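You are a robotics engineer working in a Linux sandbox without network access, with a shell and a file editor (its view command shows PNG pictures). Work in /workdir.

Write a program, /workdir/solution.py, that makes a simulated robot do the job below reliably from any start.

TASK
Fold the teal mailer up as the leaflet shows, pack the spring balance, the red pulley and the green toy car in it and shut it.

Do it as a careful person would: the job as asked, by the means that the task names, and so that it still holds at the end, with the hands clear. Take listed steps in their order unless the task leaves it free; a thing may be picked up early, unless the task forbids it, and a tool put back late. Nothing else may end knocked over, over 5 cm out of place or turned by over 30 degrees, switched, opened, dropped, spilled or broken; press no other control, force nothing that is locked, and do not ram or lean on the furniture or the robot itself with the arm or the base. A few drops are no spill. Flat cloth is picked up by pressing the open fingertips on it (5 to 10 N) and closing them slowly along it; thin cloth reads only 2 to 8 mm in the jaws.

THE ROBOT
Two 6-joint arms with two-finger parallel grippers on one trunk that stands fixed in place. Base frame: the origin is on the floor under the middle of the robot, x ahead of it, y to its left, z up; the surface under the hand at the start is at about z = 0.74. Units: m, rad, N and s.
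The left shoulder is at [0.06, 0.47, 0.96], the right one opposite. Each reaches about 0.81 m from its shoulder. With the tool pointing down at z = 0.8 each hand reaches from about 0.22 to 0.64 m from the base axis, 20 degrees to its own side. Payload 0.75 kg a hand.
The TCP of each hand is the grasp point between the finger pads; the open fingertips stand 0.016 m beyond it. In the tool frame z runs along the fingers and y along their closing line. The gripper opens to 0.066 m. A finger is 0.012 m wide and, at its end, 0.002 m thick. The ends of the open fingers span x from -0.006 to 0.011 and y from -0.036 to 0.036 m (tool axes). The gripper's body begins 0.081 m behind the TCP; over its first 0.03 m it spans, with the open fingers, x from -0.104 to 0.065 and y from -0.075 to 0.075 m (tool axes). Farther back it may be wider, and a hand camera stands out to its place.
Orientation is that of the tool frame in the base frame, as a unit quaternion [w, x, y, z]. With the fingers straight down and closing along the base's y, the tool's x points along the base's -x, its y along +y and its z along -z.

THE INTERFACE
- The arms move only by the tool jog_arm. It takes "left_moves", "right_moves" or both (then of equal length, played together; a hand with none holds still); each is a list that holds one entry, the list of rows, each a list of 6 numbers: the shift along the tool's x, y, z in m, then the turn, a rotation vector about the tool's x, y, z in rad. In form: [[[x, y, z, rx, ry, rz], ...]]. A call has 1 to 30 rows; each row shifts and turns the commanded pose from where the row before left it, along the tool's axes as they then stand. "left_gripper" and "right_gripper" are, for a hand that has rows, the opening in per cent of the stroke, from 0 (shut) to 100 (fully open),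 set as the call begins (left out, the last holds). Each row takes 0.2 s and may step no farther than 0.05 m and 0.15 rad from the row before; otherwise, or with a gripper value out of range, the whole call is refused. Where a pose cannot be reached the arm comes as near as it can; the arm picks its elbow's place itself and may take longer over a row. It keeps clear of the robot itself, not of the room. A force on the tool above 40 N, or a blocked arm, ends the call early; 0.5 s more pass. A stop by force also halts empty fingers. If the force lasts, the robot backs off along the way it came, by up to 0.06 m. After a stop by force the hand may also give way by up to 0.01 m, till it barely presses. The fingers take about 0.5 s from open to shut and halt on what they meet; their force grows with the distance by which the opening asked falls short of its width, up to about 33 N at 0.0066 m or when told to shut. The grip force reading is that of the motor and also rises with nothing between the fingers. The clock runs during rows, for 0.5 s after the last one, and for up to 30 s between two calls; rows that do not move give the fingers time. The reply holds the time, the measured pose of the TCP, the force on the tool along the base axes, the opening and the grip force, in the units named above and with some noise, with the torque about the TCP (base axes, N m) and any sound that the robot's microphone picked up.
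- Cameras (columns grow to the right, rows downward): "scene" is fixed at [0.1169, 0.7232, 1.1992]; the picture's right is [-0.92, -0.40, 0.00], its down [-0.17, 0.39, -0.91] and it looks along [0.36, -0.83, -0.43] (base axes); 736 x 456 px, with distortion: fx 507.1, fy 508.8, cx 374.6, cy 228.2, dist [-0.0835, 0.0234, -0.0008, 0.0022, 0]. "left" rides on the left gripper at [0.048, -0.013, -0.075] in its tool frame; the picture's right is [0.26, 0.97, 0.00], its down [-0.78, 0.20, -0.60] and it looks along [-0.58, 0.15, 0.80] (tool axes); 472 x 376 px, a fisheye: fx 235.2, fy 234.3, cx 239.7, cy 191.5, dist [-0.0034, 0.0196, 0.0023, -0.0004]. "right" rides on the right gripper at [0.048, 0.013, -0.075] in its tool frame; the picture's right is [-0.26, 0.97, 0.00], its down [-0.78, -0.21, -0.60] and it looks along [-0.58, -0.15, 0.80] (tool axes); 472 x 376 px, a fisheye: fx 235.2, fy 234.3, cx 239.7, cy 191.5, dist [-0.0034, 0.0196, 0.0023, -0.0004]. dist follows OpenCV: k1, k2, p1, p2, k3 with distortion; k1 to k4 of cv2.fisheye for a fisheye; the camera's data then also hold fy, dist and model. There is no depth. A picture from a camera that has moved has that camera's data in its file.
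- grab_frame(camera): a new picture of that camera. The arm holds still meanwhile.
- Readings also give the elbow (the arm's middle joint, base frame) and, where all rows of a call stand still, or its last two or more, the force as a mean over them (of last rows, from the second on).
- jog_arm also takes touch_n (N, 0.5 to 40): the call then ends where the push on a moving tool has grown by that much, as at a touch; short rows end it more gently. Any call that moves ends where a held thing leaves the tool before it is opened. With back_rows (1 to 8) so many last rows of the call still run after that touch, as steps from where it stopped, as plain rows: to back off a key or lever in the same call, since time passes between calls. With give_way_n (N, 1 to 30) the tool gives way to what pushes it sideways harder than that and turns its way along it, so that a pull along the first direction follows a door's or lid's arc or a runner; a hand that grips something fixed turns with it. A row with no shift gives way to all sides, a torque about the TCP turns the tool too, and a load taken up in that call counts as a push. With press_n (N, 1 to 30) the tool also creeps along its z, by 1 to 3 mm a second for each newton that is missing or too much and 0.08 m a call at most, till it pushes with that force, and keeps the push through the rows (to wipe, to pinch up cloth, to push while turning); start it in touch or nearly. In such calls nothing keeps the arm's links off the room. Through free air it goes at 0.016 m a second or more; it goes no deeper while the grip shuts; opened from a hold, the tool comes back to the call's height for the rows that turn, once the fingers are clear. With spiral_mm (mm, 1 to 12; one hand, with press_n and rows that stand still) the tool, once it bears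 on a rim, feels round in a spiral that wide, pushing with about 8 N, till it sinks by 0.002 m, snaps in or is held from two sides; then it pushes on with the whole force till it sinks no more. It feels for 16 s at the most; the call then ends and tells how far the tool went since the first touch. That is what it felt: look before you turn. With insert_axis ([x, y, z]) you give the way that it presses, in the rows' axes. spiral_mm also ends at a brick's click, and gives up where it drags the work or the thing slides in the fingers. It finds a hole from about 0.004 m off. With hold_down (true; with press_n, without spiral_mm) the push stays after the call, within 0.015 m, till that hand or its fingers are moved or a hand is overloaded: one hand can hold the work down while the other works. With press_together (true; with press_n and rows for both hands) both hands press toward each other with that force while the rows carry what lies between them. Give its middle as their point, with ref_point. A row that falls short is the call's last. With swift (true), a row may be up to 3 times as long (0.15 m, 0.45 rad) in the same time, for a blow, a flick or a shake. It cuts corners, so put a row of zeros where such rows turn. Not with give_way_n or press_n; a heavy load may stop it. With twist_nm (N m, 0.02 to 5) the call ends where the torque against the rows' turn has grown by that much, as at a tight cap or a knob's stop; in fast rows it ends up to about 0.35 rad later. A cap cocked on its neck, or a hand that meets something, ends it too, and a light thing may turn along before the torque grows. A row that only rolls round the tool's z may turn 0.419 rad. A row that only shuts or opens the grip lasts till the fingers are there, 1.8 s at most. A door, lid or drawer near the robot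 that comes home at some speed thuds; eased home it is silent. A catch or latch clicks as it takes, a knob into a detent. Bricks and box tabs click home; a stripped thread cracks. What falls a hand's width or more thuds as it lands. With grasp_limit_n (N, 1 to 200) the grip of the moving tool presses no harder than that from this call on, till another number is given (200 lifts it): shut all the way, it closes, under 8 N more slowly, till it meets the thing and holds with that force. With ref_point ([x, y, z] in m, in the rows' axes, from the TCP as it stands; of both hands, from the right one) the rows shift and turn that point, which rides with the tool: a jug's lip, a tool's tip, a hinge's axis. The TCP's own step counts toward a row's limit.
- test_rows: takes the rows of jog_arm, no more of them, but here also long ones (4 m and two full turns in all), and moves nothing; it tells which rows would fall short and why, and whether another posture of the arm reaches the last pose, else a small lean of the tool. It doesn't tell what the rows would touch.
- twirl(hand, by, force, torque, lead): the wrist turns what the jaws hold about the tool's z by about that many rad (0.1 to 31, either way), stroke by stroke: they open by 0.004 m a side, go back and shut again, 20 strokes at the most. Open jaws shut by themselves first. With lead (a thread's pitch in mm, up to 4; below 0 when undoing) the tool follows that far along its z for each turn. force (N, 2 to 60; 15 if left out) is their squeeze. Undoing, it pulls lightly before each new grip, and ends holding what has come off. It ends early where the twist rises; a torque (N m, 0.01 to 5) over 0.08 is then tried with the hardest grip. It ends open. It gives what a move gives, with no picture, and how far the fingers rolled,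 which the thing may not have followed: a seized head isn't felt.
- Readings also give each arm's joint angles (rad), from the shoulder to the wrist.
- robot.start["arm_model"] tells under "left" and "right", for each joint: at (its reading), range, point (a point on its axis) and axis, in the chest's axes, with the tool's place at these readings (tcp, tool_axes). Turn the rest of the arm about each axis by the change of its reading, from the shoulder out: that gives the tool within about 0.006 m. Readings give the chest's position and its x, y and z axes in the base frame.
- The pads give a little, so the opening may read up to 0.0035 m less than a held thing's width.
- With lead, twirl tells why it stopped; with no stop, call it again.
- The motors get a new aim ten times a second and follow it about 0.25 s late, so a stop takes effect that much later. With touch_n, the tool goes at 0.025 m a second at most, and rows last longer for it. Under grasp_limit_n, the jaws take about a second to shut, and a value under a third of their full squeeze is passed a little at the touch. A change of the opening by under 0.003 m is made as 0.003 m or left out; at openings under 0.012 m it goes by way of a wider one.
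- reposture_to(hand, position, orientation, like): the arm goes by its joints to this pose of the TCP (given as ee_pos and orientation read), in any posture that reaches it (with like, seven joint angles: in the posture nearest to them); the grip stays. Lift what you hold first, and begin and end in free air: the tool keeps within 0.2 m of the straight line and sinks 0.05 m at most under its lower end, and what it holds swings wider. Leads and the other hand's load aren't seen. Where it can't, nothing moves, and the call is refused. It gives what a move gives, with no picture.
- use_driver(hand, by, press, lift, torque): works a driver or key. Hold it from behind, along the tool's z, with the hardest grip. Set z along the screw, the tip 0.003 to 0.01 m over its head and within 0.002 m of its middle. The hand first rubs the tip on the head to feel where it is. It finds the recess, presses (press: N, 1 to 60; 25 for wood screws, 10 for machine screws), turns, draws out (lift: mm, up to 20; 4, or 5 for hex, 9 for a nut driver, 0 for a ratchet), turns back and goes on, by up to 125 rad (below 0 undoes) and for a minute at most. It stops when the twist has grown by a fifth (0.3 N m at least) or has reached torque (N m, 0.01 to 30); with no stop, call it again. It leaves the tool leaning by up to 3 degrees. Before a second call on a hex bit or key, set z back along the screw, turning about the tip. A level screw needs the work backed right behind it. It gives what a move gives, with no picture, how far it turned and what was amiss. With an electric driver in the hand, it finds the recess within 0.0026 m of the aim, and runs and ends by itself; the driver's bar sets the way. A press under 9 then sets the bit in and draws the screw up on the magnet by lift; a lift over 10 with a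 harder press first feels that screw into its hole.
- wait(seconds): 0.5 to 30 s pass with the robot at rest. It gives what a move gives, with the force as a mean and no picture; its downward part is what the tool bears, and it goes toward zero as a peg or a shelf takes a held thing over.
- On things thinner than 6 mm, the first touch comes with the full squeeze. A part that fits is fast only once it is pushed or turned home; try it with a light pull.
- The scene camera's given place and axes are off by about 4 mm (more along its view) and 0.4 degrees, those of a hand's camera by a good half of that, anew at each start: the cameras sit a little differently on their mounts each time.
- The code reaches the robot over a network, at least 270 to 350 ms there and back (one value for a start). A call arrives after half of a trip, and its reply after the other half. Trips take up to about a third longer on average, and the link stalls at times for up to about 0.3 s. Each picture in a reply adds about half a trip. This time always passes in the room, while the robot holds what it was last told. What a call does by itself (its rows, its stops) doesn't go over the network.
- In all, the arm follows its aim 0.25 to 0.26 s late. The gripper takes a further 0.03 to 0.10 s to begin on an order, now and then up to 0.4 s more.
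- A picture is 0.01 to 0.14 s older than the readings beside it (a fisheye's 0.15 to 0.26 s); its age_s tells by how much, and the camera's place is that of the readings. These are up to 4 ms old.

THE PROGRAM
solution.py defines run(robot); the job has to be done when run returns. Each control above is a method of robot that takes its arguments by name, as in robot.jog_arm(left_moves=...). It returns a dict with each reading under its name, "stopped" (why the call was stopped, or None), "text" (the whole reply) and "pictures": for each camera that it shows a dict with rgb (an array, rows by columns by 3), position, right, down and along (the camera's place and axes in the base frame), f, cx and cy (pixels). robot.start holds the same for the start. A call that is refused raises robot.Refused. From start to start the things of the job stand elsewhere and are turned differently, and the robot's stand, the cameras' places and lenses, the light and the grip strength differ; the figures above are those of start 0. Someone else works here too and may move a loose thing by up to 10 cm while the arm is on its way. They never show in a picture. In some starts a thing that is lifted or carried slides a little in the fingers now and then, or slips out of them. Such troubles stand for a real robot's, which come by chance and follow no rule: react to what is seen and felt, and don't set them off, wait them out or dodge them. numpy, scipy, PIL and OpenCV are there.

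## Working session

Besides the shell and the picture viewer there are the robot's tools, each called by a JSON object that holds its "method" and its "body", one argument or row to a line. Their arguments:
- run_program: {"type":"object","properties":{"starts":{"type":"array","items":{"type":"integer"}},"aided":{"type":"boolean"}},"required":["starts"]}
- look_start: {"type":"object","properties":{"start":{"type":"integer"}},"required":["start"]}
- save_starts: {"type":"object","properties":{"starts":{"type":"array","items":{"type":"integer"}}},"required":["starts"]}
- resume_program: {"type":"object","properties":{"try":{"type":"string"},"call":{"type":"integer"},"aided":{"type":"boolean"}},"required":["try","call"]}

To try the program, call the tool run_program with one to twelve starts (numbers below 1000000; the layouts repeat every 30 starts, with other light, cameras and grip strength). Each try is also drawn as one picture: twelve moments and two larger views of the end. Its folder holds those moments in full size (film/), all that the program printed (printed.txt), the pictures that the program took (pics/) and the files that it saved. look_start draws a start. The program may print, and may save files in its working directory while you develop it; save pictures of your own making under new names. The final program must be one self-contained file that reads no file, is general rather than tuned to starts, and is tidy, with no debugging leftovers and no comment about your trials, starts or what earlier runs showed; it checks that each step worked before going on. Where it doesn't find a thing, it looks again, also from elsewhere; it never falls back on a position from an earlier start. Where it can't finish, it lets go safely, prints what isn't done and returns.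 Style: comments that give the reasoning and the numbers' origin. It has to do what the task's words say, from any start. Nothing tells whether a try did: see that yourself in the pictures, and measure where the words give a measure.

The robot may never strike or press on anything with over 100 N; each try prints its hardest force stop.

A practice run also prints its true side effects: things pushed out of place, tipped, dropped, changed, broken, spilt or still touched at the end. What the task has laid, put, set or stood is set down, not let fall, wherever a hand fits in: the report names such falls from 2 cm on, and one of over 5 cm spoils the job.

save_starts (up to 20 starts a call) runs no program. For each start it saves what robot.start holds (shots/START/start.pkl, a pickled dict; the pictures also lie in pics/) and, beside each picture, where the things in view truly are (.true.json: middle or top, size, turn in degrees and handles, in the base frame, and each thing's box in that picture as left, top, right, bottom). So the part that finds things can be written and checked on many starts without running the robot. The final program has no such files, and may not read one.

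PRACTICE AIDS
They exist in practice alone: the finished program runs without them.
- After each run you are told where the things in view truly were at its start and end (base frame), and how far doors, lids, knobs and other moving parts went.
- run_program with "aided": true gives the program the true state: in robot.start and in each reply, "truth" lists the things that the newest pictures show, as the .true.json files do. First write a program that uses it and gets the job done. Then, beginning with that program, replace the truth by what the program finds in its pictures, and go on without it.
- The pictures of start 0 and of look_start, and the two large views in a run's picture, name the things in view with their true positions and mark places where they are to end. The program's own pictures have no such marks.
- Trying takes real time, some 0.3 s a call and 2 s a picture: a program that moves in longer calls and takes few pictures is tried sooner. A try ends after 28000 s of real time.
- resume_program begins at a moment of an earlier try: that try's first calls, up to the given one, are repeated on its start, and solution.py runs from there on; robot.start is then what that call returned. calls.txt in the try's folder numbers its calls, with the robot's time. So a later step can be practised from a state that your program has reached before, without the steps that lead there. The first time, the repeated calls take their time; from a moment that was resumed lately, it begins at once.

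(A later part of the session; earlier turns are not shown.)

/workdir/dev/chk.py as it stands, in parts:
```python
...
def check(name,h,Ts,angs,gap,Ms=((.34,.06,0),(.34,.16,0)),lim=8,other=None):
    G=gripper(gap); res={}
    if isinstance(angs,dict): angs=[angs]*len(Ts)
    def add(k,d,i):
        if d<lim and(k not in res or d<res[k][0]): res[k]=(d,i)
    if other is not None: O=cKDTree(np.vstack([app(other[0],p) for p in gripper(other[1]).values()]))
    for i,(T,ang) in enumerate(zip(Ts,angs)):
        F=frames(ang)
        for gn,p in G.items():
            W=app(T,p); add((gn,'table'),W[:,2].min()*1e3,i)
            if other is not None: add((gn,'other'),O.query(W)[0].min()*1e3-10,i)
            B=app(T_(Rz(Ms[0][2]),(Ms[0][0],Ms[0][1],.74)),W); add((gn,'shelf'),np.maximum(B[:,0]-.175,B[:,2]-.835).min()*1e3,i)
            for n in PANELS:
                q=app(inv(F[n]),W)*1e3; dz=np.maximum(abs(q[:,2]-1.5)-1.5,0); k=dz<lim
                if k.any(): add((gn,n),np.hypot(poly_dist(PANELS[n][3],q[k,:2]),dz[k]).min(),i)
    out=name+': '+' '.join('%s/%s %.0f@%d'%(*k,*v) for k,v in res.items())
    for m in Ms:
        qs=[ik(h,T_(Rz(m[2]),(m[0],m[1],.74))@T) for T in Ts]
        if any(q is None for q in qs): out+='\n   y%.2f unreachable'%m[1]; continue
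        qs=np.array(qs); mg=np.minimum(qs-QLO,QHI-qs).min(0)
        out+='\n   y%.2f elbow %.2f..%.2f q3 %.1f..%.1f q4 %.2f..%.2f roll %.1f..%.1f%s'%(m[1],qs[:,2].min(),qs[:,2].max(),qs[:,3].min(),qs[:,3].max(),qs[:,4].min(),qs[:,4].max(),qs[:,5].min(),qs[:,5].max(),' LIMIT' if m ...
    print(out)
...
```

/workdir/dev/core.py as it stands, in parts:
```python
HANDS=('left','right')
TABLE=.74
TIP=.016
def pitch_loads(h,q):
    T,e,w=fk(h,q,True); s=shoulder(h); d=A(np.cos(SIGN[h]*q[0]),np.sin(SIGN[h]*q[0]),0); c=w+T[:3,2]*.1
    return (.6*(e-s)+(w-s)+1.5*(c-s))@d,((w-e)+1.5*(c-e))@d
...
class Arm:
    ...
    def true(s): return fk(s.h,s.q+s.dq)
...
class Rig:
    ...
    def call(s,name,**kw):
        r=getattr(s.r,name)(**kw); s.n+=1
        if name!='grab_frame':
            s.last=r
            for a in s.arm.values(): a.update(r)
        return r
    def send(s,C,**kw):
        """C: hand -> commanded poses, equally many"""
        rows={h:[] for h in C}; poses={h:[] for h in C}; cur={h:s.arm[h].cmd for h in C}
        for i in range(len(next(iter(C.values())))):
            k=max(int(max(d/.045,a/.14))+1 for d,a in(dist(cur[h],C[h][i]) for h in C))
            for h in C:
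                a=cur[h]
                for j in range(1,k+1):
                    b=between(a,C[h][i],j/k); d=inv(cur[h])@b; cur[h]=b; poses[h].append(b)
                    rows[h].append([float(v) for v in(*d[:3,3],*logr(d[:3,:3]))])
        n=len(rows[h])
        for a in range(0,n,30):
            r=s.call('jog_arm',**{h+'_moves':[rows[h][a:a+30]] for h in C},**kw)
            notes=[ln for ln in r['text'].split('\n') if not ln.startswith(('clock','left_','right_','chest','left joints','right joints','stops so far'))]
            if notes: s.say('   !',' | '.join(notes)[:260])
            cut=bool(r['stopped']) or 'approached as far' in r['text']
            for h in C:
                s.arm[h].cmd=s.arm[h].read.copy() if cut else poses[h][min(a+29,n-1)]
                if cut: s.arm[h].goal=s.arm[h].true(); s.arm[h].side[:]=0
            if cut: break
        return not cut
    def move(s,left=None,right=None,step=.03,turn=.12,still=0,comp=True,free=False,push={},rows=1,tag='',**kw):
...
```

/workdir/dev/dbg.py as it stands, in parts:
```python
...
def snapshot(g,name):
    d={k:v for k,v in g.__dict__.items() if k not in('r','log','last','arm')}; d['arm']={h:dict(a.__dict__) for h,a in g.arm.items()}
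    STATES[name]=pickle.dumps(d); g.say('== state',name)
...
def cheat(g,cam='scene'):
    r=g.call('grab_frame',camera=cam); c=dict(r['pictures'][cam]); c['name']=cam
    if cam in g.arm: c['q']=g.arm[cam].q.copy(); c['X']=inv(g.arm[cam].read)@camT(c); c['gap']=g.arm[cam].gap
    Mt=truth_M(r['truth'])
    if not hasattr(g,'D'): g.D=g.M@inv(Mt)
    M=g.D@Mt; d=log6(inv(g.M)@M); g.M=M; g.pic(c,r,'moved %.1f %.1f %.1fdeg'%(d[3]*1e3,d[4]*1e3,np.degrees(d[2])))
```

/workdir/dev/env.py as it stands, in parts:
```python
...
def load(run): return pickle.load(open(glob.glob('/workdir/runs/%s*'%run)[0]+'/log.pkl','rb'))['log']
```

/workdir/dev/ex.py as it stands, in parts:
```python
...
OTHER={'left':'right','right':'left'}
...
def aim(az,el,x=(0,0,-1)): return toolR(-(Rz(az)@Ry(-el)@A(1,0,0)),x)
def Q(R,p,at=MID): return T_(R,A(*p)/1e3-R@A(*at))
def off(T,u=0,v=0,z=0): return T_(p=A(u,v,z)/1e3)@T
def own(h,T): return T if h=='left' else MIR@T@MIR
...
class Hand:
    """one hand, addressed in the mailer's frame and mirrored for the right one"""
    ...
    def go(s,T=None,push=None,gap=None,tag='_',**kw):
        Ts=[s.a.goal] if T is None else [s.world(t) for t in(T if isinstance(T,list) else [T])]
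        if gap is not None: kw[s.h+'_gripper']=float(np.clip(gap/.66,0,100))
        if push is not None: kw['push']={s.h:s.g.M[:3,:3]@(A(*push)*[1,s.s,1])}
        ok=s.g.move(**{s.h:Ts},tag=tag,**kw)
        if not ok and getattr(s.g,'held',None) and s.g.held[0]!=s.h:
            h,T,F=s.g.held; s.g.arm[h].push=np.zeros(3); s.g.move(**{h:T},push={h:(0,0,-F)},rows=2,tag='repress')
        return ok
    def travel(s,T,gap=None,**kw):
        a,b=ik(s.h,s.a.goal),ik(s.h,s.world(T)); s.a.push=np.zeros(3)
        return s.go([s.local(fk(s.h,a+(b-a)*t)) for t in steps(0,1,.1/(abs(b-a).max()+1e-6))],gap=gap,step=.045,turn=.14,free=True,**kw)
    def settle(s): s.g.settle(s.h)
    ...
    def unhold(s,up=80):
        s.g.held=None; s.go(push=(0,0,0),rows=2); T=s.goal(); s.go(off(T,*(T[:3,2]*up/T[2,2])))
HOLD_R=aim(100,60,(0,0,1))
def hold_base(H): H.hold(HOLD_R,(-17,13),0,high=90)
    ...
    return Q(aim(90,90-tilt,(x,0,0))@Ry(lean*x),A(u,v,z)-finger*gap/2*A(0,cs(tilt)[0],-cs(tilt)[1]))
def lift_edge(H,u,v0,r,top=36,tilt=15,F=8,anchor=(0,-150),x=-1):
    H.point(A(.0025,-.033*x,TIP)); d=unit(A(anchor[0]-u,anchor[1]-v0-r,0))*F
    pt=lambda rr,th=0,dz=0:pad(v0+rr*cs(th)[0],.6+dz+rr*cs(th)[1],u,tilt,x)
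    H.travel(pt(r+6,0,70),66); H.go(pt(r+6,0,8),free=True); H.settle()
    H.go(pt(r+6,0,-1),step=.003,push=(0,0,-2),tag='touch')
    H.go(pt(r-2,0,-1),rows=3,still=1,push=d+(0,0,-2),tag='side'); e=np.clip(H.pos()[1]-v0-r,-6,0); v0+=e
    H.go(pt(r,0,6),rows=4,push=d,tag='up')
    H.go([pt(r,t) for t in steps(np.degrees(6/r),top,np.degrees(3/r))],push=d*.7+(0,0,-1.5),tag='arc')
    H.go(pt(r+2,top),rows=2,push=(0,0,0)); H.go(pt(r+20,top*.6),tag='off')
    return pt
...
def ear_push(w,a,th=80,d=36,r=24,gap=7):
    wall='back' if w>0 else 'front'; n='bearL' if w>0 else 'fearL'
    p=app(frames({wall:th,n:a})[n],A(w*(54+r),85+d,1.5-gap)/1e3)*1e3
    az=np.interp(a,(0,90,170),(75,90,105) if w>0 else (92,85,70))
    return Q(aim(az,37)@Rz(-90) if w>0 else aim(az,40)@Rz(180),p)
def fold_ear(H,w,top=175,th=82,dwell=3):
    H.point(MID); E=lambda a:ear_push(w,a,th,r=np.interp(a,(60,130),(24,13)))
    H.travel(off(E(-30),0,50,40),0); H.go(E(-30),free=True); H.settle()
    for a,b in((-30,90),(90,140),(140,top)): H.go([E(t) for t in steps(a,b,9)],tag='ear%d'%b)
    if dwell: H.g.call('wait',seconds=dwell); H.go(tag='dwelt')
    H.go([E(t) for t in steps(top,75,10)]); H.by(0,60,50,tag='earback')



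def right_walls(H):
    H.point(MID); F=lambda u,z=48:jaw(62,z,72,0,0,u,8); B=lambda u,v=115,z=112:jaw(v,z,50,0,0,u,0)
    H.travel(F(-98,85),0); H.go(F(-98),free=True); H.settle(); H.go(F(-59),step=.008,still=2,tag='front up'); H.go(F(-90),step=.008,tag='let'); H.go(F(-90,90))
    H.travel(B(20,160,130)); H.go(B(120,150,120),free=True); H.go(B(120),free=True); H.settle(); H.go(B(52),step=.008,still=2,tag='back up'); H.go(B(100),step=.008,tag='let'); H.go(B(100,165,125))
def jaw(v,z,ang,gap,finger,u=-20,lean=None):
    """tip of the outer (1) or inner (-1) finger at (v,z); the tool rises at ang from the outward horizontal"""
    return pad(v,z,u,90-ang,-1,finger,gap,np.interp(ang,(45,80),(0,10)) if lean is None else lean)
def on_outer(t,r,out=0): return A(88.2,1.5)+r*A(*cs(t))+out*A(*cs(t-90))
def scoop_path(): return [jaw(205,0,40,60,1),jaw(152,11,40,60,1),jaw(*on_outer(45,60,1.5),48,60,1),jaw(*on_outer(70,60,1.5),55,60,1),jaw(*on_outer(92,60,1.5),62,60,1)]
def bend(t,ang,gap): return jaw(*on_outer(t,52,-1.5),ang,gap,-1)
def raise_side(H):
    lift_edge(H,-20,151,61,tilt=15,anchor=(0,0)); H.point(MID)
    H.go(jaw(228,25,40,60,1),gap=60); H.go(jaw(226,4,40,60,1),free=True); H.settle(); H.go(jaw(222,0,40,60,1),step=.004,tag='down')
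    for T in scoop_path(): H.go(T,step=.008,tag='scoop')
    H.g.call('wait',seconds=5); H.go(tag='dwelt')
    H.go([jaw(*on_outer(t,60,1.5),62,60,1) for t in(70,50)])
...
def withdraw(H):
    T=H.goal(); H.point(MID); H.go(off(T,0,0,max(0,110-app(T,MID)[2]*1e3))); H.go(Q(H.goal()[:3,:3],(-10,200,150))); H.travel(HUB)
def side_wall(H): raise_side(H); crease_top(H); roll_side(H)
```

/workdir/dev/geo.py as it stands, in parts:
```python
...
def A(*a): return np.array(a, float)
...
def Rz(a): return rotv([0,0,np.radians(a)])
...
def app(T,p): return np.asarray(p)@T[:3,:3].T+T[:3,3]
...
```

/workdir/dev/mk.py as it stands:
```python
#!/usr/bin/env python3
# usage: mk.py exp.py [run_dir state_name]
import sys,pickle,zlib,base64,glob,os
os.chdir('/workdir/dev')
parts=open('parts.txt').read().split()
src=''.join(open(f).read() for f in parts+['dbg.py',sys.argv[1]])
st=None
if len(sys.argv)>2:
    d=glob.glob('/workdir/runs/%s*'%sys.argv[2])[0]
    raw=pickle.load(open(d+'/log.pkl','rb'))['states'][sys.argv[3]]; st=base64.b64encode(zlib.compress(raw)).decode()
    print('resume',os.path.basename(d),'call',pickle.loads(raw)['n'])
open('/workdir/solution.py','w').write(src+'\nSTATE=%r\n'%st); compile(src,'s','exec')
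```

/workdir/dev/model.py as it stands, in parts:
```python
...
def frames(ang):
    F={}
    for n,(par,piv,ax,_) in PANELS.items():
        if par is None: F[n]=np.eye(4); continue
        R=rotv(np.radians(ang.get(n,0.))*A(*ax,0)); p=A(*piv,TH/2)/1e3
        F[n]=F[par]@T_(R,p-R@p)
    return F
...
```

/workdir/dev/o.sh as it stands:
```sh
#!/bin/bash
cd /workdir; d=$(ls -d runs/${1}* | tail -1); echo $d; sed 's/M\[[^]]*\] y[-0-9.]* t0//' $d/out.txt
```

View /workdir/start0/pics/000_scene.png

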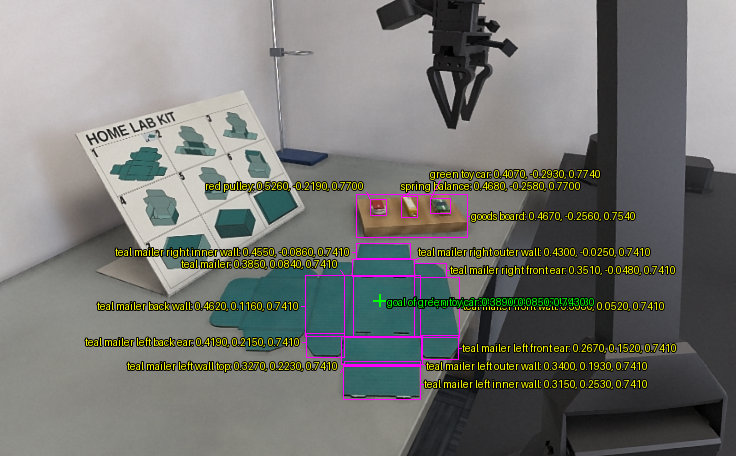

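```bash
cd /workdir
cat > dev/a.py <<'E'
exec(open('/workdir/dev/chk.py').read())
exec(open('/workdir/dev/ex.py').read())
def ep(w,a,az,el,roll,th=84,d=36,gap=7):
    r=np.interp(a,(60,130),(24,13))
    wall='back' if w>0 else 'front'; n='bearL' if w>0 else 'fearL'
    p=app(frames({wall:th,n:a})[n],A(w*(54+r),85+d,1.5-gap)/1e3)*1e3
    return Q(aim(np.interp(a,(0,90,170),az),el)@Rz(roll),p)
for h in('right',):
  Ms=((.345,.06,-5),(.345,.2,0))
  m=lambda Ts:[own(h,T) for T in Ts]
  ho=(own(OTHER[h],Q(HOLD_R,(-17,13,3))),0)
  n='fearL' if h=='left' else 'fearR'
  for az,el,roll in(((92,85,70),40,180),((75,75,70),40,180),((70,72,70),45,180),((85,85,70),40,90),((85,85,70),40,-90),((75,75,70),40,0),((80,80,70),40,135),((80,80,70),40,-135)):
    As=[-20,0,30,60,90,120,150]
    angs=[dict(back=80,front=82,**{n:max(a,0)}) for a in As]
    check('%s %s %s'%(az,el,roll),h,m([ep(-1,a,az,el,roll) for a in As]),angs,0,Ms,40,None)
E
sed -i 's/    out=name+/    res={k:v for k,v in res.items() if v[0]<8 or k[1]=="shelf"}\n    out=name+/' dev/chk.py; python3 dev/a.py
python3 - <<'E'
import json,glob
for i in range(30):
    T={}
    for f in glob.glob('/workdir/shots/%d/pics/*.true.json'%i):
        for t in json.load(open(f))['things']: T[t['name']]=t
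    m=T['teal mailer'];b=T.get('goods board')
    print(i,m['centre'][:2],m['yaw']+90,b and (b['centre'][:2],b['yaw']),[ (k,v.get('centre')) for k,v in T.items() if not k.startswith('teal') and k not in('goods board','spring balance','red pulley','green toy car')])
E
```

```text
(92, 85, 70) 40 180: tip+/fearR 0@1 fing+/fearR 0@1 tip-/fearR 2@3 fing-/fearR 4@1 rail/shelf -4@0 wrist/shelf 32@0 rail/wingR 3@6 cam/innerR 7@6 rail/bearR 7@6
   y0.06 elbow 1.78..2.24 q3 1.6..2.4 q4 0.59..0.66 roll 0.3..0.8
   y0.20 elbow 1.09..1.71 q3 1.1..2.0 q4 0.37..0.70 roll 0.8..1.5
(75, 75, 70) 40 180: tip+/fearR 0@1 fing+/fearR 0@0 tip-/fearR 2@1 fing-/fearR 1@1 rail/shelf 20@0 rail/wingR 0@5 rail/bearR 5@6 cam/innerR 7@6
   y0.06 elbow 1.76..2.11 q3 1.5..1.8 q4 0.67..0.70 roll 0.5..0.9
   y0.20 elbow 1.04..1.56 q3 1.1..1.5 q4 0.61..0.75 roll 1.1..1.5
(70, 72, 70) 45 180: tip+/fearR 0@1 fing+/fearR 0@0 tip-/fearR 1@1 fing-/fearR 0@1 rail/shelf 25@0 rail/wingR 0@5
   y0.06 elbow 1.72..2.05 q3 1.3..1.6 q4 0.63..0.67 roll 0.8..1.0
   y0.20 elbow 0.98..1.47 q3 0.9..1.2 q4 0.66..0.78 roll 1.3..1.6
(85, 85, 70) 40 90: tip+/fearR 0@1 fing+/fearR 0@1 tip-/fearR 0@1 fing-/fearR 0@0 cam/shelf -16@0
   y0.06 elbow 1.79..2.20 q3 1.6..2.2 q4 0.58..0.66 roll 2.0..2.4
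   y0.20 elbow 1.09..1.66 q3 1.1..1.7 q4 0.46..0.70 roll 2.6..3.0 LIMIT
(85, 85, 70) 40 -90: tip+/fearR 0@1 fing+/fearR 0@0 tip-/fearR 0@1 fing-/fearR 0@1 fish/shelf 22@0 cam/wingR 0@6
   y0.06 elbow 1.77..2.18 q3 1.6..2.2 q4 0.58..0.66 roll -1.1..-0.7
   y0.20 elbow 1.07..1.65 q3 1.1..1.7 q4 0.46..0.71 roll -0.6..-0.1
(75, 75, 70) 40 0: tip+/fearR 2@1 fing+/fearR 1@1 tip-/fearR 0@1 fing-/fearR 0@0 rail/shelf 20@0 rail/wingR 0@5 rail/bearR 7@6
   y0.06 elbow 1.75..2.11 q3 1.5..1.8 q4 0.67..0.69 roll -2.6..-2.3
   y0.20 elbow 1.03..1.55 q3 1.1..1.4 q4 0.61..0.76 roll -2.0..-1.6
(80, 80, 70) 40 135: tip+/fearR 0@1 fing+/fearR 0@0 tip-/fearR 0@1 fing-/fearR 0@1 rail/shelf 18@0 cam/shelf 1@0 rail/bearR 0@6
   y0.06 elbow 1.78..2.16 q3 1.6..2.0 q4 0.63..0.67 roll 1.3..1.6
   y0.20 elbow 1.07..1.62 q3 1.1..1.6 q4 0.53..0.72 roll 1.8..2.3
(80, 80, 70) 40 -135: tip+/fearR 0@1 fing+/fearR 0@0 tip-/fearR 0@1 fing-/fearR 0@1 rail/shelf 26@0 fish/shelf 28@0
   y0.06 elbow 1.76..2.15 q3 1.5..2.0 q4 0.63..0.68 roll -0.3..0.1
   y0.20 elbow 1.05..1.61 q3 1.1..1.6 q4 0.53..0.73 roll 0.3..0.7
0 [0.385, 0.084] 23.0 ([0.467, -0.256], -58.0) []
1 [0.346, 0.104] -14.0 ([0.532, -0.315], -89.0) []
2 [0.366, 0.119] 27.0 ([0.464, -0.249], -119.0) [('green car front right wheel', [0.383, -0.231, 0.768]), ('green car rear right wheel', [0.405, -0.191, 0.768])]
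3 [0.3, 0.051] -2.0 None []
4 [0.355, 0.019] 2.0 None [('green car front right wheel', [0.406, -0.263, 0.768])]
5 [0.409, 0.173] 12.0 None []
6 [0.35, 0.167] 13.0 None []
7 [0.337, 0.187] 17.0 ([0.421, -0.319], 125.0) []
8 [0.35, 0.091] 23.0 ([0.454, -0.232], -58.0) []
9 [0.358, 0.17] -17.0 ([0.379, -0.27], -32.0) [('green car front left wheel', [0.367, -0.333, 0.768]), ('green car rear left wheel', [0.328, -0.309, 0.768])]
10 [0.313, 0.082] 5.0 None [('green car rear right wheel', [0.376, -0.309, 0.768])]
11 [0.351, 0.073] -21.0 None []
12 [0.31, 0.051] -14.0 None [('green car front right wheel', [0.321, -0.316, 0.768]), ('green car rear right wheel', [0.341, -0.274, 0.768])]
13 [0.275, 0.096] -34.0 ([0.4, -0.288], 127.0) []
14 [0.307, 0.131] -5.0 ([0.461, -0.215], -24.0) [('green car rear left wheel', [0.416, -0.26, 0.768]), ('green car front left wheel', [0.458, -0.279, 0.768])]
15 [0.367, 0.167] 10.0 None []
16 [0.276, 0.056] 17.0 ([0.416, -0.29], 172.0) [('green car front right wheel', [0.404, -0.208, 0.768]), ('green car rear right wheel', [0.45, -0.214, 0.768])]
17 [0.307, 0.064] -18.0 ([0.427, -0.241], -105.0) [('green car front left wheel', [0.363, -0.247, 0.768]), ('green car rear left wheel', [0.376, -0.203, 0.768])]
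18 [0.361, 0.218] -15.0 ([0.388, -0.14], -35.0) [('green car rear left wheel', [0.336, -0.177, 0.768]), ('green car front left wheel', [0.374, -0.203, 0.768])]
19 [0.303, 0.12] -2.0 ([0.375, -0.282], -102.0) [('green car front right wheel', [0.292, -0.289, 0.768])]
20 [0.38, 0.157] 7.0 ([0.417, -0.226], 91.0) []
21 [0.308, 0.051] -23.0 ([0.365, -0.279], -10.0) [('green car front left wheel', [0.377, -0.342, 0.768]), ('green car rear left wheel', [0.332, -0.334, 0.768])]
22 [0.327, 0.147] 15.0 None [('green car rear left wheel', [0.443, -0.27, 0.768])]
23 [0.343, 0.072] -5.0 ([0.437, -0.339], 4.0) [('green car rear left wheel', [0.419, -0.4, 0.768]), ('green car front left wheel', [0.465, -0.397, 0.768])]
24 [0.354, 0.082] -2.0 None []
25 [0.357, 0.169] 12.0 ([0.409, -0.287], 55.0) []
26 [0.367, 0.124] 7.0 ([0.486, -0.277], -83.0) []
27 [0.321, 0.103] 20.0 ([0.481, -0.264], -22.0) []
28 [0.313, 0.167] 14.0 ([0.468, -0.253], 32.0) [('green car rear left wheel', [0.481, -0.315, 0.768])]
29 [0.312, 0.103] -9.0 ([0.399, -0.226], -41.0) [('green car front left wheel', [0.377, -0.287, 0.768]), ('green car rear left wheel', [0.342, -0.257, 0.768])]
```

```bash
cd /workdir/dev && python3 - <<'E'
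s=open('ex.py').read()
s=s.replace("(75,90,105) if w>0 else (92,85,70))","(75,90,105) if w>0 else (80,80,70))").replace("aim(az,40)@Rz(180),p)","aim(az,40)@Rz(-135),p)")
s=s.replace("H.travel(off(E(-30),0,50,40),0); H.go(E(-30),free=True); H.settle()\n    for a,b in((-30,90)","H.travel(off(E(-20),0,50,40),0); H.go(E(-20),free=True); H.settle()\n    for a,b in((-20,90)")
s=s.replace("def lift_edge(H,u,v0,r,top=36,tilt=15,F=8,anchor=(0,-150),x=-1):","def lift_edge(H,u,v0,r,top=36,tilt=15,F=8,anchor=(0,-150),x=-1,dwell=0):")
s=s.replace("    H.go(pt(r+2,top),rows=2,push=(0,0,0))","    if dwell: H.g.call('wait',seconds=dwell); H.go(tag='dwelt')\n    H.go(pt(r+2,top),rows=2,push=(0,0,0))")
s=s.replace("lift_edge(H,-20,151,61,tilt=15,anchor=(0,0))","lift_edge(H,-20,151,61,top=42,tilt=15,anchor=(0,0),dwell=10)")
s=s.replace("H.go(jaw(226,4,40,60,1),free=True); H.settle(); H.go(jaw(222,0,40,60,1),step=.004,tag='down')","H.go(jaw(224,5,40,60,1),free=True); H.settle(); H.go(tag='down')")
s=s.replace("[jaw(205,0,40,60,1),jaw(152,11,40,60,1)","[jaw(203,5,40,60,1),jaw(152,11,40,60,1)")
open('ex.py','w').write(s)
s=open('core.py').read()
s=s.replace("""            for h in C:
                s.arm[h].cmd=s.arm[h].read.copy() if cut else poses[h][min(a+29,n-1)]
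                if cut: s.arm[h].goal=s.arm[h].true(); s.arm[h].side[:]=0
""","""            for h in C: s.arm[h].cmd=poses[h][min(a+29,n-1)]
            for h in(HANDS if r['stopped'] else C if cut else()):
                s.arm[h].cmd=s.arm[h].read.copy(); s.arm[h].goal=s.arm[h].true(); s.arm[h].side[:]=0
            if cut and STRICT: raise RuntimeError('cut')
""").replace("TIP=.016\n","TIP=.016\nSTRICT=True\n",1)
open('core.py','w').write(s)
E
cat > e2.py <<'E'
VERB=True
def main(g):
    L,R=Hand(g,'left'),Hand(g,'right')
    fold_ear(R,-1,150,84,20); withdraw(R); cheat(g); snapshot(g,'earsR')
    right_walls(R); withdraw(R); cheat(g); snapshot(g,'upright')
    side_wall(R); withdraw(R); L.unhold(); withdraw(L); cheat(g); snapshot(g,'sideR')
    hold_base(R); side_wall(L); withdraw(L); R.unhold(); withdraw(R); cheat(g); snapshot(g,'sideL')
E
python3 mk.py e2.py 036 earsR
```

```text
resume 036_start23 call 163
```

{"method": "resume_program", "body": {
  "try": "runs/036_start23",
  "call": 163,
  "aided": true
}}

```text
start 23: the program ran to its end; ended at 602 s after 78 calls; force stops 0; side effects: kit box is still touched; kit box right side is still touched; kit box right inner is still touched; picture: runs/037_start23/film.png
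truly, at the start (base frame, m): teal mailer middle [0.343, 0.072, 0.741], turned -95.0 degrees; spring balance middle [0.44, -0.339, 0.77], turned 4.0 degrees; teal mailer inside top [0.347, 0.071, 0.743], turned -95.0 degrees; red pulley middle [0.433, -0.269, 0.77], turned 4.0 degrees; green toy car middle [0.442, -0.409, 0.774], turned 4.0 degrees; green car rear left wheel middle [0.419, -0.4, 0.768], turned to 0.0 degrees (shut 0.0, open 360.0); goods board middle [0.437, -0.339, 0.754], turned 4.0 degrees; green car front left wheel middle [0.465, -0.397, 0.768], turned to 0.0 degrees (shut 0.0, open 360.0); teal mailer back wall middle [0.426, 0.064, 0.741], turned to -0.0 degrees (shut 90.0, open 0.0); teal mailer right outer wall middle [0.332, -0.046, 0.741], turned to -0.0 degrees (shut 90.0, open 0.0); teal mailer right back ear middle [0.415, -0.044, 0.741], turned to 0.0 degrees (shut 90.0, open 0.0); teal mailer front wall middle [0.26, 0.079, 0.741], turned to 0.0 degrees (shut 90.0, open 0.0); teal mailer right wall top middle [0.329, -0.079, 0.741], turned to 0.0 degrees (shut 90.0, open 0.0); teal mailer right front ear middle [0.251, -0.029, 0.741], turned to -0.0 degrees (shut 90.0, open 0.0); teal mailer right inner wall middle [0.326, -0.111, 0.741], turned to 0.0 degrees (shut 90.0, open 0.0); teal mailer lid middle [0.508, 0.056, 0.741], turned to -0.0 degrees (shut 90.0, open 0.0)
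truly, at the end (base frame, m): teal mailer middle [0.343, 0.075, 0.741], turned -95.0 degrees; spring balance middle [0.44, -0.339, 0.77], turned 4.0 degrees; teal mailer inside top [0.347, 0.075, 0.743], turned -95.0 degrees; red pulley middle [0.433, -0.269, 0.77], turned 4.0 degrees; green toy car middle [0.442, -0.409, 0.774], turned 4.0 degrees; teal mailer right front ear middle [0.303, -0.007, 0.772], turned to 89.6 degrees (shut 90.0, open 0.0); teal mailer right inner wall middle [0.337, -0.001, 0.774], turned to 92.3 degrees (shut 90.0, open 0.0); teal mailer right outer wall middle [0.336, -0.013, 0.771], turned to 89.0 degrees (shut 90.0, open 0.0); teal mailer right wall top middle [0.336, -0.01, 0.801], turned to 75.1 degrees (shut 90.0, open 0.0); teal mailer front wall middle [0.287, 0.08, 0.771], turned to 84.1 degrees (shut 90.0, open 0.0); teal mailer right back ear middle [0.37, -0.013, 0.773], turned to 89.3 degrees (shut 90.0, open 0.0); teal mailer left front ear middle [0.318, 0.165, 0.772], turned to 83.1 degrees (shut 90.0, open 0.0); teal mailer back wall middle [0.402, 0.07, 0.771], turned to 81.4 degrees (shut 90.0, open 0.0); teal mailer left back ear middle [0.386, 0.158, 0.773], turned to 86.8 degrees (shut 90.0, open 0.0); teal mailer left outer wall middle [0.354, 0.193, 0.742], turned to 0.1 degrees (shut 90.0, open 0.0); teal mailer right lid wing middle [0.404, -0.029, 0.852], turned to 1.4 degrees (shut 90.0, open 0.0)
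truly, parts that move: green car rear left wheel turns from 0 (shut) to 360 (open) degrees: 0 at the start, 0 to 0 on the way, 0 at the end; green car front left wheel turns from 0 (shut) to 360 (open) degrees: 0 at the start, 0 to 0 on the way, 0 at the end; teal mailer back wall turns from 90 (shut) to 0 (open) degrees: -0 at the start, -0 to 88.9 on the way, 81.4 at the end; teal mailer right outer wall turns from 90 (shut) to 0 (open) degrees: -0 at the start, -0 to 90.1 on the way, 89 at the end; teal mailer right back ear turns from 90 (shut) to 0 (open) degrees: 0 at the start, -1.2 to 146.3 on the way, 89.3 at the end; teal mailer front wall turns from 90 (shut) to 0 (open) degrees: 0 at the start, 0 to 90.5 on the way, 84.1 at the end; teal mailer right wall top turns from 90 (shut) to 0 (open) degrees: 0 at the start, 0 to 76.6 on the way, 75.1 at the end; teal mailer right front ear turns from 90 (shut) to 0 (open) degrees: -0 at the start, -1.4 to 149.9 on the way, 89.6 at the end
tion.py", line 348, in go
    ok=s.g.move(**{s.h:Ts},tag=tag,**kw)
  File "solution.py", line 261, in move
    ok=s.send(C,**kw); s.note(tag,G)
  File "solution.py", line 246, in send
    if cut and STRICT: raise RuntimeError('cut')
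                       ^^^^^^^^^^^^^^^^^^^^^^^^^
RuntimeError: cut
```

```bash
cd /workdir; dev/o.sh | cut -c1-190
```

```text
runs/037_start23
168 ear90 r at[-23.4 -90.   25.2] e[-3.2  2.   0.7] F[-2 -3  3] g0.0  back:75 bearL:87 bearR:88 fearL:83 fearR:87 front:84
169 ear140 r at[-27.7 -59.6  19.1] e[-0.7  2.3  1.7] F[-1 -4  2] g0.0  back:75 bearL:87 bearR:88 fearL:83 fearR:139 front:78
170 ear150 r at[-32.5 -55.6  19.8] e[-1.1  1.7  2.8] F[ 0 -3  4] g0.0  back:75 bearL:87 bearR:88 fearL:83 fearR:148 front:77
172 dwelt r at[-28.9 -58.1  17.9] e[ 2.5 -0.8  0.9] F[2 1 1] g0.0  back:75 bearL:87 bearR:88 fearL:83 fearR:141 front:77
174 earback r at[ -17.8 -159.8   79.9] e[5.6 1.3 3.4] F[ 2  3 -4] g0.0  back:75 bearL:87 bearR:88 fearL:83 fearR:90 front:77
178 pic scene moved 0.2 0.2 0.0deg  back:75 bearL:87 bearR:88 fearL:83 fearR:90 front:77
178 == state earsR
183 front up r at[-62.7 -60.   49.3] e[-3.7  2.   1.3] F[-2 -5  1] g0.0  back:75 bearL:87 bearR:88 fearL:83 fearR:90 front:90
184 let r at[-91.  -60.1  54.1] e[-1.   1.9  6.1] F[ 2  7 -2] g0.0  back:75 bearL:87 bearR:88 fearL:83 fearR:90 front:84
190 back up r at[  57.5 -114.5  115.3] e[5.5 0.5 3.3] F[ 5  4 -3] g0.0  back:89 bearL:87 bearR:88 fearL:83 fearR:90 front:84 lid:3 wingR:10
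191 let r at[  96.9 -112.3  111.8] e[-3.1  2.7 -0.2] F[-3 -3  1] g0.0  back:83 bearL:87 bearR:88 fearL:83 fearR:90 front:84
196 pic scene moved -0.0 0.2 0.0deg  back:83 bearL:87 bearR:88 fearL:83 fearR:90 front:84
196 == state upright
201 touch r at[ -20.1 -216.2    1.3] e[-0.1  1.8  1.7] F[-3 -4  9] g65.9  back:83 bearL:87 bearR:88 fearL:83 fearR:90 front:84
202 side r at[ -19.  -212.6    1.3] e[ 1.  -2.6  1.7] F[ -5 -18  11] g65.9  back:83 bearL:87 bearR:88 fearL:83 fearR:90 front:84
203 up r at[ -18.3 -211.3    7.4] e[1.7 0.7 0.8] F[ 2 -5 -4] g65.9  back:82 bearL:87 bearR:88 fearL:83 fearR:90 front:84 outerR:2
204 arc r at[ -18.3 -193.    46.9] e[1.7 3.3 5.4] F[ 0 -6  1] g65.9  back:82 bearL:87 bearR:88 fearL:83 fearR:90 front:84 innerR:31 topR:16
206 dwelt r at[ -18.5 -192.8   46.7] e[1.5 3.5 5.3] F[ 1 -5  6] g65.9  back:82 bearL:87 bearR:87 fearL:83 fearR:90 front:84 innerR:35 topR:12
208 off r at[ -17.2 -221.4   39.4] e[2.8 2.9 4.3] F[ 2  5 -3] g65.9  back:82 bearL:87 bearR:87 fearL:83 fearR:90 front:84 innerR:17 topR:4
213 down r at[ -19.5 -201.9   31.2] e[0.5 2.8 3.3] F[ 1  2 -3] g60.0  back:82 bearL:87 bearR:87 fearL:83 fearR:90 front:84 innerR:17 topR:4
214 scoop r at[ -19.9 -185.1   25.4] e[ 0.1 -1.3 -2.6] F[-2 -2  2] g60.0  back:82 bearL:87 bearR:87 fearL:83 fearR:90 front:84 innerR:17 topR:4
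215 scoop r at[ -22.2 -135.2   30.1] e[-2.2 -2.5 -3.9] F[-3 -3  1] g60.2  back:82 bearL:87 bearR:87 fearL:83 fearR:90 front:84 innerR:21 outerR:6 topR:7
216 scoop r at[ -19.6 -110.6   62.1] e[ 0.4 -1.2 -0.9] F[ 0 -1 -4] g60.5  back:82 bearL:87 bearR:87 fearL:83 fearR:90 front:84 innerR:18 outerR:42 topR:6
217 scoop r at[-18.7 -89.3  71.9] e[ 1.3 -3.8 -2.7] F[-2 -5  1] g60.3  back:82 bearL:87 bearR:87 fearL:83 fearR:90 front:84 innerR:18 outerR:63 topR:5
218 scoop r at[-19.  -62.1  75.8] e[ 1.  -1.   0.2] F[-2 -6  3] g60.0  back:82 bearL:87 bearR:89 fearL:83 fearR:90 front:84 innerR:18 outerR:89 topR:5
220 dwelt r at[-18.9 -62.   76.7] e[ 1.1 -0.9  1.1] F[ 2  5 -3] g60.2  back:82 bearL:87 bearR:89 fearL:83 fearR:90 front:84 innerR:18 outerR:88 topR:5
223 astride r at[ -19.6 -130.7   40.3] e[0.4 1.8 4.8] F[ 2  4 -3] g24.0  back:82 bearL:87 bearR:88 fearL:83 fearR:90 front:84 innerR:18 outerR:49 topR:5
224 bend r at[ -21.  -137.1   36.4] e[-1.  -0.4  0.9] F[-1 -4  2] g21.1  back:82 bearL:87 bearR:88 fearL:83 fearR:90 front:84 innerR:19 outerR:38 topR:6
225 bend r at[ -19.9 -140.4   32.4] e[0.1 1.  2.4] F[-2 -5  3] g17.8  back:82 bearL:87 bearR:88 fearL:83 fearR:90 front:84 innerR:39 outerR:29 topR:18
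226 bend r at[ -19.5 -142.9   23.3] e[ 0.5 -1.6  2.6] F[-3 -9  5] g9.8  back:82 bearL:87 bearR:88 fearL:83 fearR:90 front:84 innerR:45 outerR:17 topR:45
228 dwelt r at[ -19.5 -142.7   21.1] e[ 0.5 -1.3  0.4] F[ -3 -10   4] g10.2  back:81 bearL:87 bearR:88 fearL:83 fearR:90 front:84 innerR:41 outerR:14 topR:51
229 relax r at[ -20.3 -140.1   49.8] e[-0.3  3.5  3.8] F[ 2  5 -2] g40.5  back:80 bearL:87 bearR:88 fearL:83 fearR:90 front:84 innerR:23 outerR:31 topR:26
230 off r at[ -20.1 -137.7  122.3] e[-0.1  1.   1.3] F[ 1  1 -2] g40.5  back:80 bearL:87 bearR:88 fearL:83 fearR:90 front:84 innerR:23 outerR:31 topR:26
233 ell r at[ -21. -165.   75.] e[-1.  -1.7  0.5] F[ 0 -4  0] g60.5  back:80 bearL:87 bearR:88 fearL:83 fearR:90 front:84 innerR:24 outerR:40 topR:27
234 ell r at[ -20.5 -133.6   82.8] e[-0.5 -3.   0.4] F[-2 -5  2] g60.5  back:80 bearL:87 bearR:88 fearL:83 fearR:90 front:84 innerR:25 outerR:59 topR:29
235 ell r at[ -19.8 -101.7   79.1] e[ 0.2 -1.1  0.9] F[-2 -5  2] g60.5  back:80 bearL:87 bearR:88 fearL:83 fearR:90 front:84 innerR:31 outerR:75 topR:37
236 ell r at[-20.  -78.8  65.3] e[ 0.  -1.   1.9] F[-2 -5  3] g60.5  back:80 bearL:87 bearR:89 fearL:83 fearR:90 front:84 innerR:37 outerR:88 topR:46
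237 ell r at[-20.2 -75.8  50.3] e[-0.2 -1.   3.5] F[-2 -5  3] g60.5  back:80 bearL:87 bearR:90 fearL:83 fearR:90 front:84 innerR:48 outerR:90 topR:58
238 roll r at[-20.1 -71.7  41. ] e[-0.1  0.6  3. ] F[-2 -4  4] g50.7  back:81 bearL:87 bearR:90 fearL:83 fearR:90 front:84 innerR:52 outerR:89 topR:70
239 roll r at[-20.2 -70.8  34.6] e[-0.2  1.4  3.6] F[-2 -4  3] g38.9  back:81 bearL:87 bearR:89 fearL:83 fearR:90 front:84 innerR:60 outerR:88 topR:77
240 roll r at[-20.5 -72.5  28.8] e[-0.5  2.9  3.7] F[-1 -4  3] g30.1  back:81 bearL:87 bearR:89 fearL:83 fearR:90 front:84 innerR:74 outerR:88 topR:76
241    ! stopped in row 3 (right hand): the held thing left the tool; the commanded pose is now the measured one
ile "solution.py", line 501, in main
    side_wall(R); withdraw(R); L.unhold(); withdraw(L); cheat(g); snapshot(g,'sideR')
    ~~~~~~~~~^^^
  File "solution.py", line 447, in side_wall
    def side_wall(H): raise_side(H); crease_top(H); roll_side(H)
                                                    ~~~~~~~~~^^^
  File "solution.py", line 439, in roll_side
    for a in((86,120,76,50),(87,135,80,39),(88,150,84,30),(89,165,88,20)): H.go(P(*a),gap=a[3],rows=3,tag='roll')
                                                                           ~~~~^^^^^^^^^^^^^^^^^^^^^^^^^^^^^^^^^^
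  File "solution.py", line 348, in go
    ok=s.g.move(**{s.h:Ts},tag=tag,**kw)
  File "solution.py", line 261, in move
    ok=s.send(C,**kw); s.note(tag,G)
  File "solution.py", line 246, in send
    if cut and STRICT: raise RuntimeError('cut')
                       ^^^^^^^^^^^^^^^^^^^^^^^^^
RuntimeError: cut
```

```bash
cd /workdir/dev && python3 - <<'E'
s=open('core.py').read()
s=s.replace("            if cut and STRICT: raise RuntimeError('cut')\n","            if cut and STRICT and 'left the tool' not in(r['stopped'] or ''): raise RuntimeError('cut')\n")
open('core.py','w').write(s)
s=open('ex.py').read()
s=s.replace("""rows=2,tag='repress')
        return ok""","""rows=2,tag='repress')
        if not ok: ok=s.g.move(**{s.h:Ts[-1]},tag=tag+' again',**kw)
        return ok""")
s=s.replace("            h,T,F=s.g.held; s.g.arm[h].push","            s.g.note('holder',[s.g.held[0]]); h,T,F=s.g.held; s.g.arm[h].push")
open('ex.py','w').write(s)
E
cat > e2.py <<'E'
VERB=True
def main(g):
    L,R=Hand(g,'left'),Hand(g,'right')
    side_wall(R); withdraw(R); L.unhold(); withdraw(L); cheat(g); snapshot(g,'sideR')
    hold_base(R); side_wall(L); withdraw(L); R.unhold(); withdraw(R); cheat(g); snapshot(g,'sideL')
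E
python3 mk.py e2.py 037 upright
```

```text
resume 037_start23 call 196
```

{"method": "resume_program", "body": {
  "try": "runs/037_start23",
  "call": 196,
  "aided": true
}}

```text
start 23: the program ran to its end; ended at 736 s after 115 calls; force stops 1, the hardest at 41 N; side effects: kit box is still touched; kit box left roll is still touched; picture: runs/038_start23/film.png
truly, at the start (base frame, m): teal mailer middle [0.343, 0.072, 0.741], turned -95.0 degrees; spring balance middle [0.44, -0.339, 0.77], turned 4.0 degrees; teal mailer inside top [0.347, 0.071, 0.743], turned -95.0 degrees; red pulley middle [0.433, -0.269, 0.77], turned 4.0 degrees; green toy car middle [0.442, -0.409, 0.774], turned 4.0 degrees; green car rear left wheel middle [0.419, -0.4, 0.768], turned to 0.0 degrees (shut 0.0, open 360.0); goods board middle [0.437, -0.339, 0.754], turned 4.0 degrees; green car front left wheel middle [0.465, -0.397, 0.768], turned to 0.0 degrees (shut 0.0, open 360.0); teal mailer back wall middle [0.426, 0.064, 0.741], turned to -0.0 degrees (shut 90.0, open 0.0); teal mailer right outer wall middle [0.332, -0.046, 0.741], turned to -0.0 degrees (shut 90.0, open 0.0); teal mailer right back ear middle [0.415, -0.044, 0.741], turned to 0.0 degrees (shut 90.0, open 0.0); teal mailer front wall middle [0.26, 0.079, 0.741], turned to 0.0 degrees (shut 90.0, open 0.0); teal mailer right wall top middle [0.329, -0.079, 0.741], turned to 0.0 degrees (shut 90.0, open 0.0); teal mailer right front ear middle [0.251, -0.029, 0.741], turned to -0.0 degrees (shut 90.0, open 0.0); teal mailer right inner wall middle [0.326, -0.111, 0.741], turned to 0.0 degrees (shut 90.0, open 0.0); teal mailer lid middle [0.508, 0.056, 0.741], turned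 to -0.0 degrees (shut 90.0, open 0.0)
truly, at the end (base frame, m): teal mailer middle [0.346, 0.071, 0.741], turned -97.0 degrees; spring balance middle [0.44, -0.339, 0.77], turned 4.0 degrees; teal mailer inside top [0.35, 0.07, 0.743], turned -97.0 degrees; red pulley middle [0.433, -0.269, 0.77], turned 4.0 degrees; green toy car middle [0.442, -0.409, 0.774], turned 4.0 degrees; teal mailer left inner wall middle [0.359, 0.18, 0.828], turned to 27.5 degrees (shut 90.0, open 0.0); teal mailer left wall top middle [0.36, 0.187, 0.797], turned to 17.5 degrees (shut 90.0, open 0.0); teal mailer front wall middle [0.29, 0.077, 0.771], turned to 84.3 degrees (shut 90.0, open 0.0); teal mailer left front ear middle [0.323, 0.161, 0.772], turned to 84.3 degrees (shut 90.0, open 0.0); teal mailer left outer wall middle [0.358, 0.173, 0.768], turned to 61.5 degrees (shut 90.0, open 0.0); teal mailer right inner wall middle [0.337, -0.01, 0.773], turned to 105.4 degrees (shut 90.0, open 0.0); teal mailer left back ear middle [0.39, 0.152, 0.773], turned to 86.9 degrees (shut 90.0, open 0.0); teal mailer right front ear middle [0.304, -0.01, 0.772], turned to 89.5 degrees (shut 90.0, open 0.0); teal mailer right outer wall middle [0.336, -0.017, 0.771], turned to 89.7 degrees (shut 90.0, open 0.0); teal mailer back wall middle [0.404, 0.064, 0.771], turned to 82.3 degrees (shut 90.0, open 0.0); teal mailer right wall top middle [0.337, -0.014, 0.802], turned to 73.6 degrees (shut 90.0, open 0.0)
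truly, parts that move: green car rear left wheel turns from 0 (shut) to 360 (open) degrees: 0 at the start, 0 to 0 on the way, 0 at the end; green car front left wheel turns from 0 (shut) to 360 (open) degrees: 0 at the start, 0 to 0 on the way, 0 at the end; teal mailer back wall turns from 90 (shut) to 0 (open) degrees: -0 at the start, -0 to 88.9 on the way, 82.3 at the end; teal mailer right outer wall turns from 90 (shut) to 0 (open) degrees: -0 at the start, -0 to 90.4 on the way, 89.7 at the end; teal mailer right back ear turns from 90 (shut) to 0 (open) degrees: 0 at the start, 0 to 98.2 on the way, 89.5 at the end; teal mailer front wall turns from 90 (shut) to 0 (open) degrees: 0 at the start, 0 to 90.5 on the way, 84.3 at the end; teal mailer right wall top turns from 90 (shut) to 0 (open) degrees: 0 at the start, 0 to 79.2 on the way, 73.6 at the end; teal mailer right front ear turns from 90 (shut) to 0 (open) degrees: -0 at the start, -1.4 to 149.9 on the way, 89.5 at the end
261, in move
    ok=s.send(C,**kw); s.note(tag,G)
  File "solution.py", line 246, in send
    if cut and STRICT and 'left the tool' not in(r['stopped'] or ''): raise RuntimeError('cut')
                                                                      ^^^^^^^^^^^^^^^^^^^^^^^^^
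RuntimeError: cut
```

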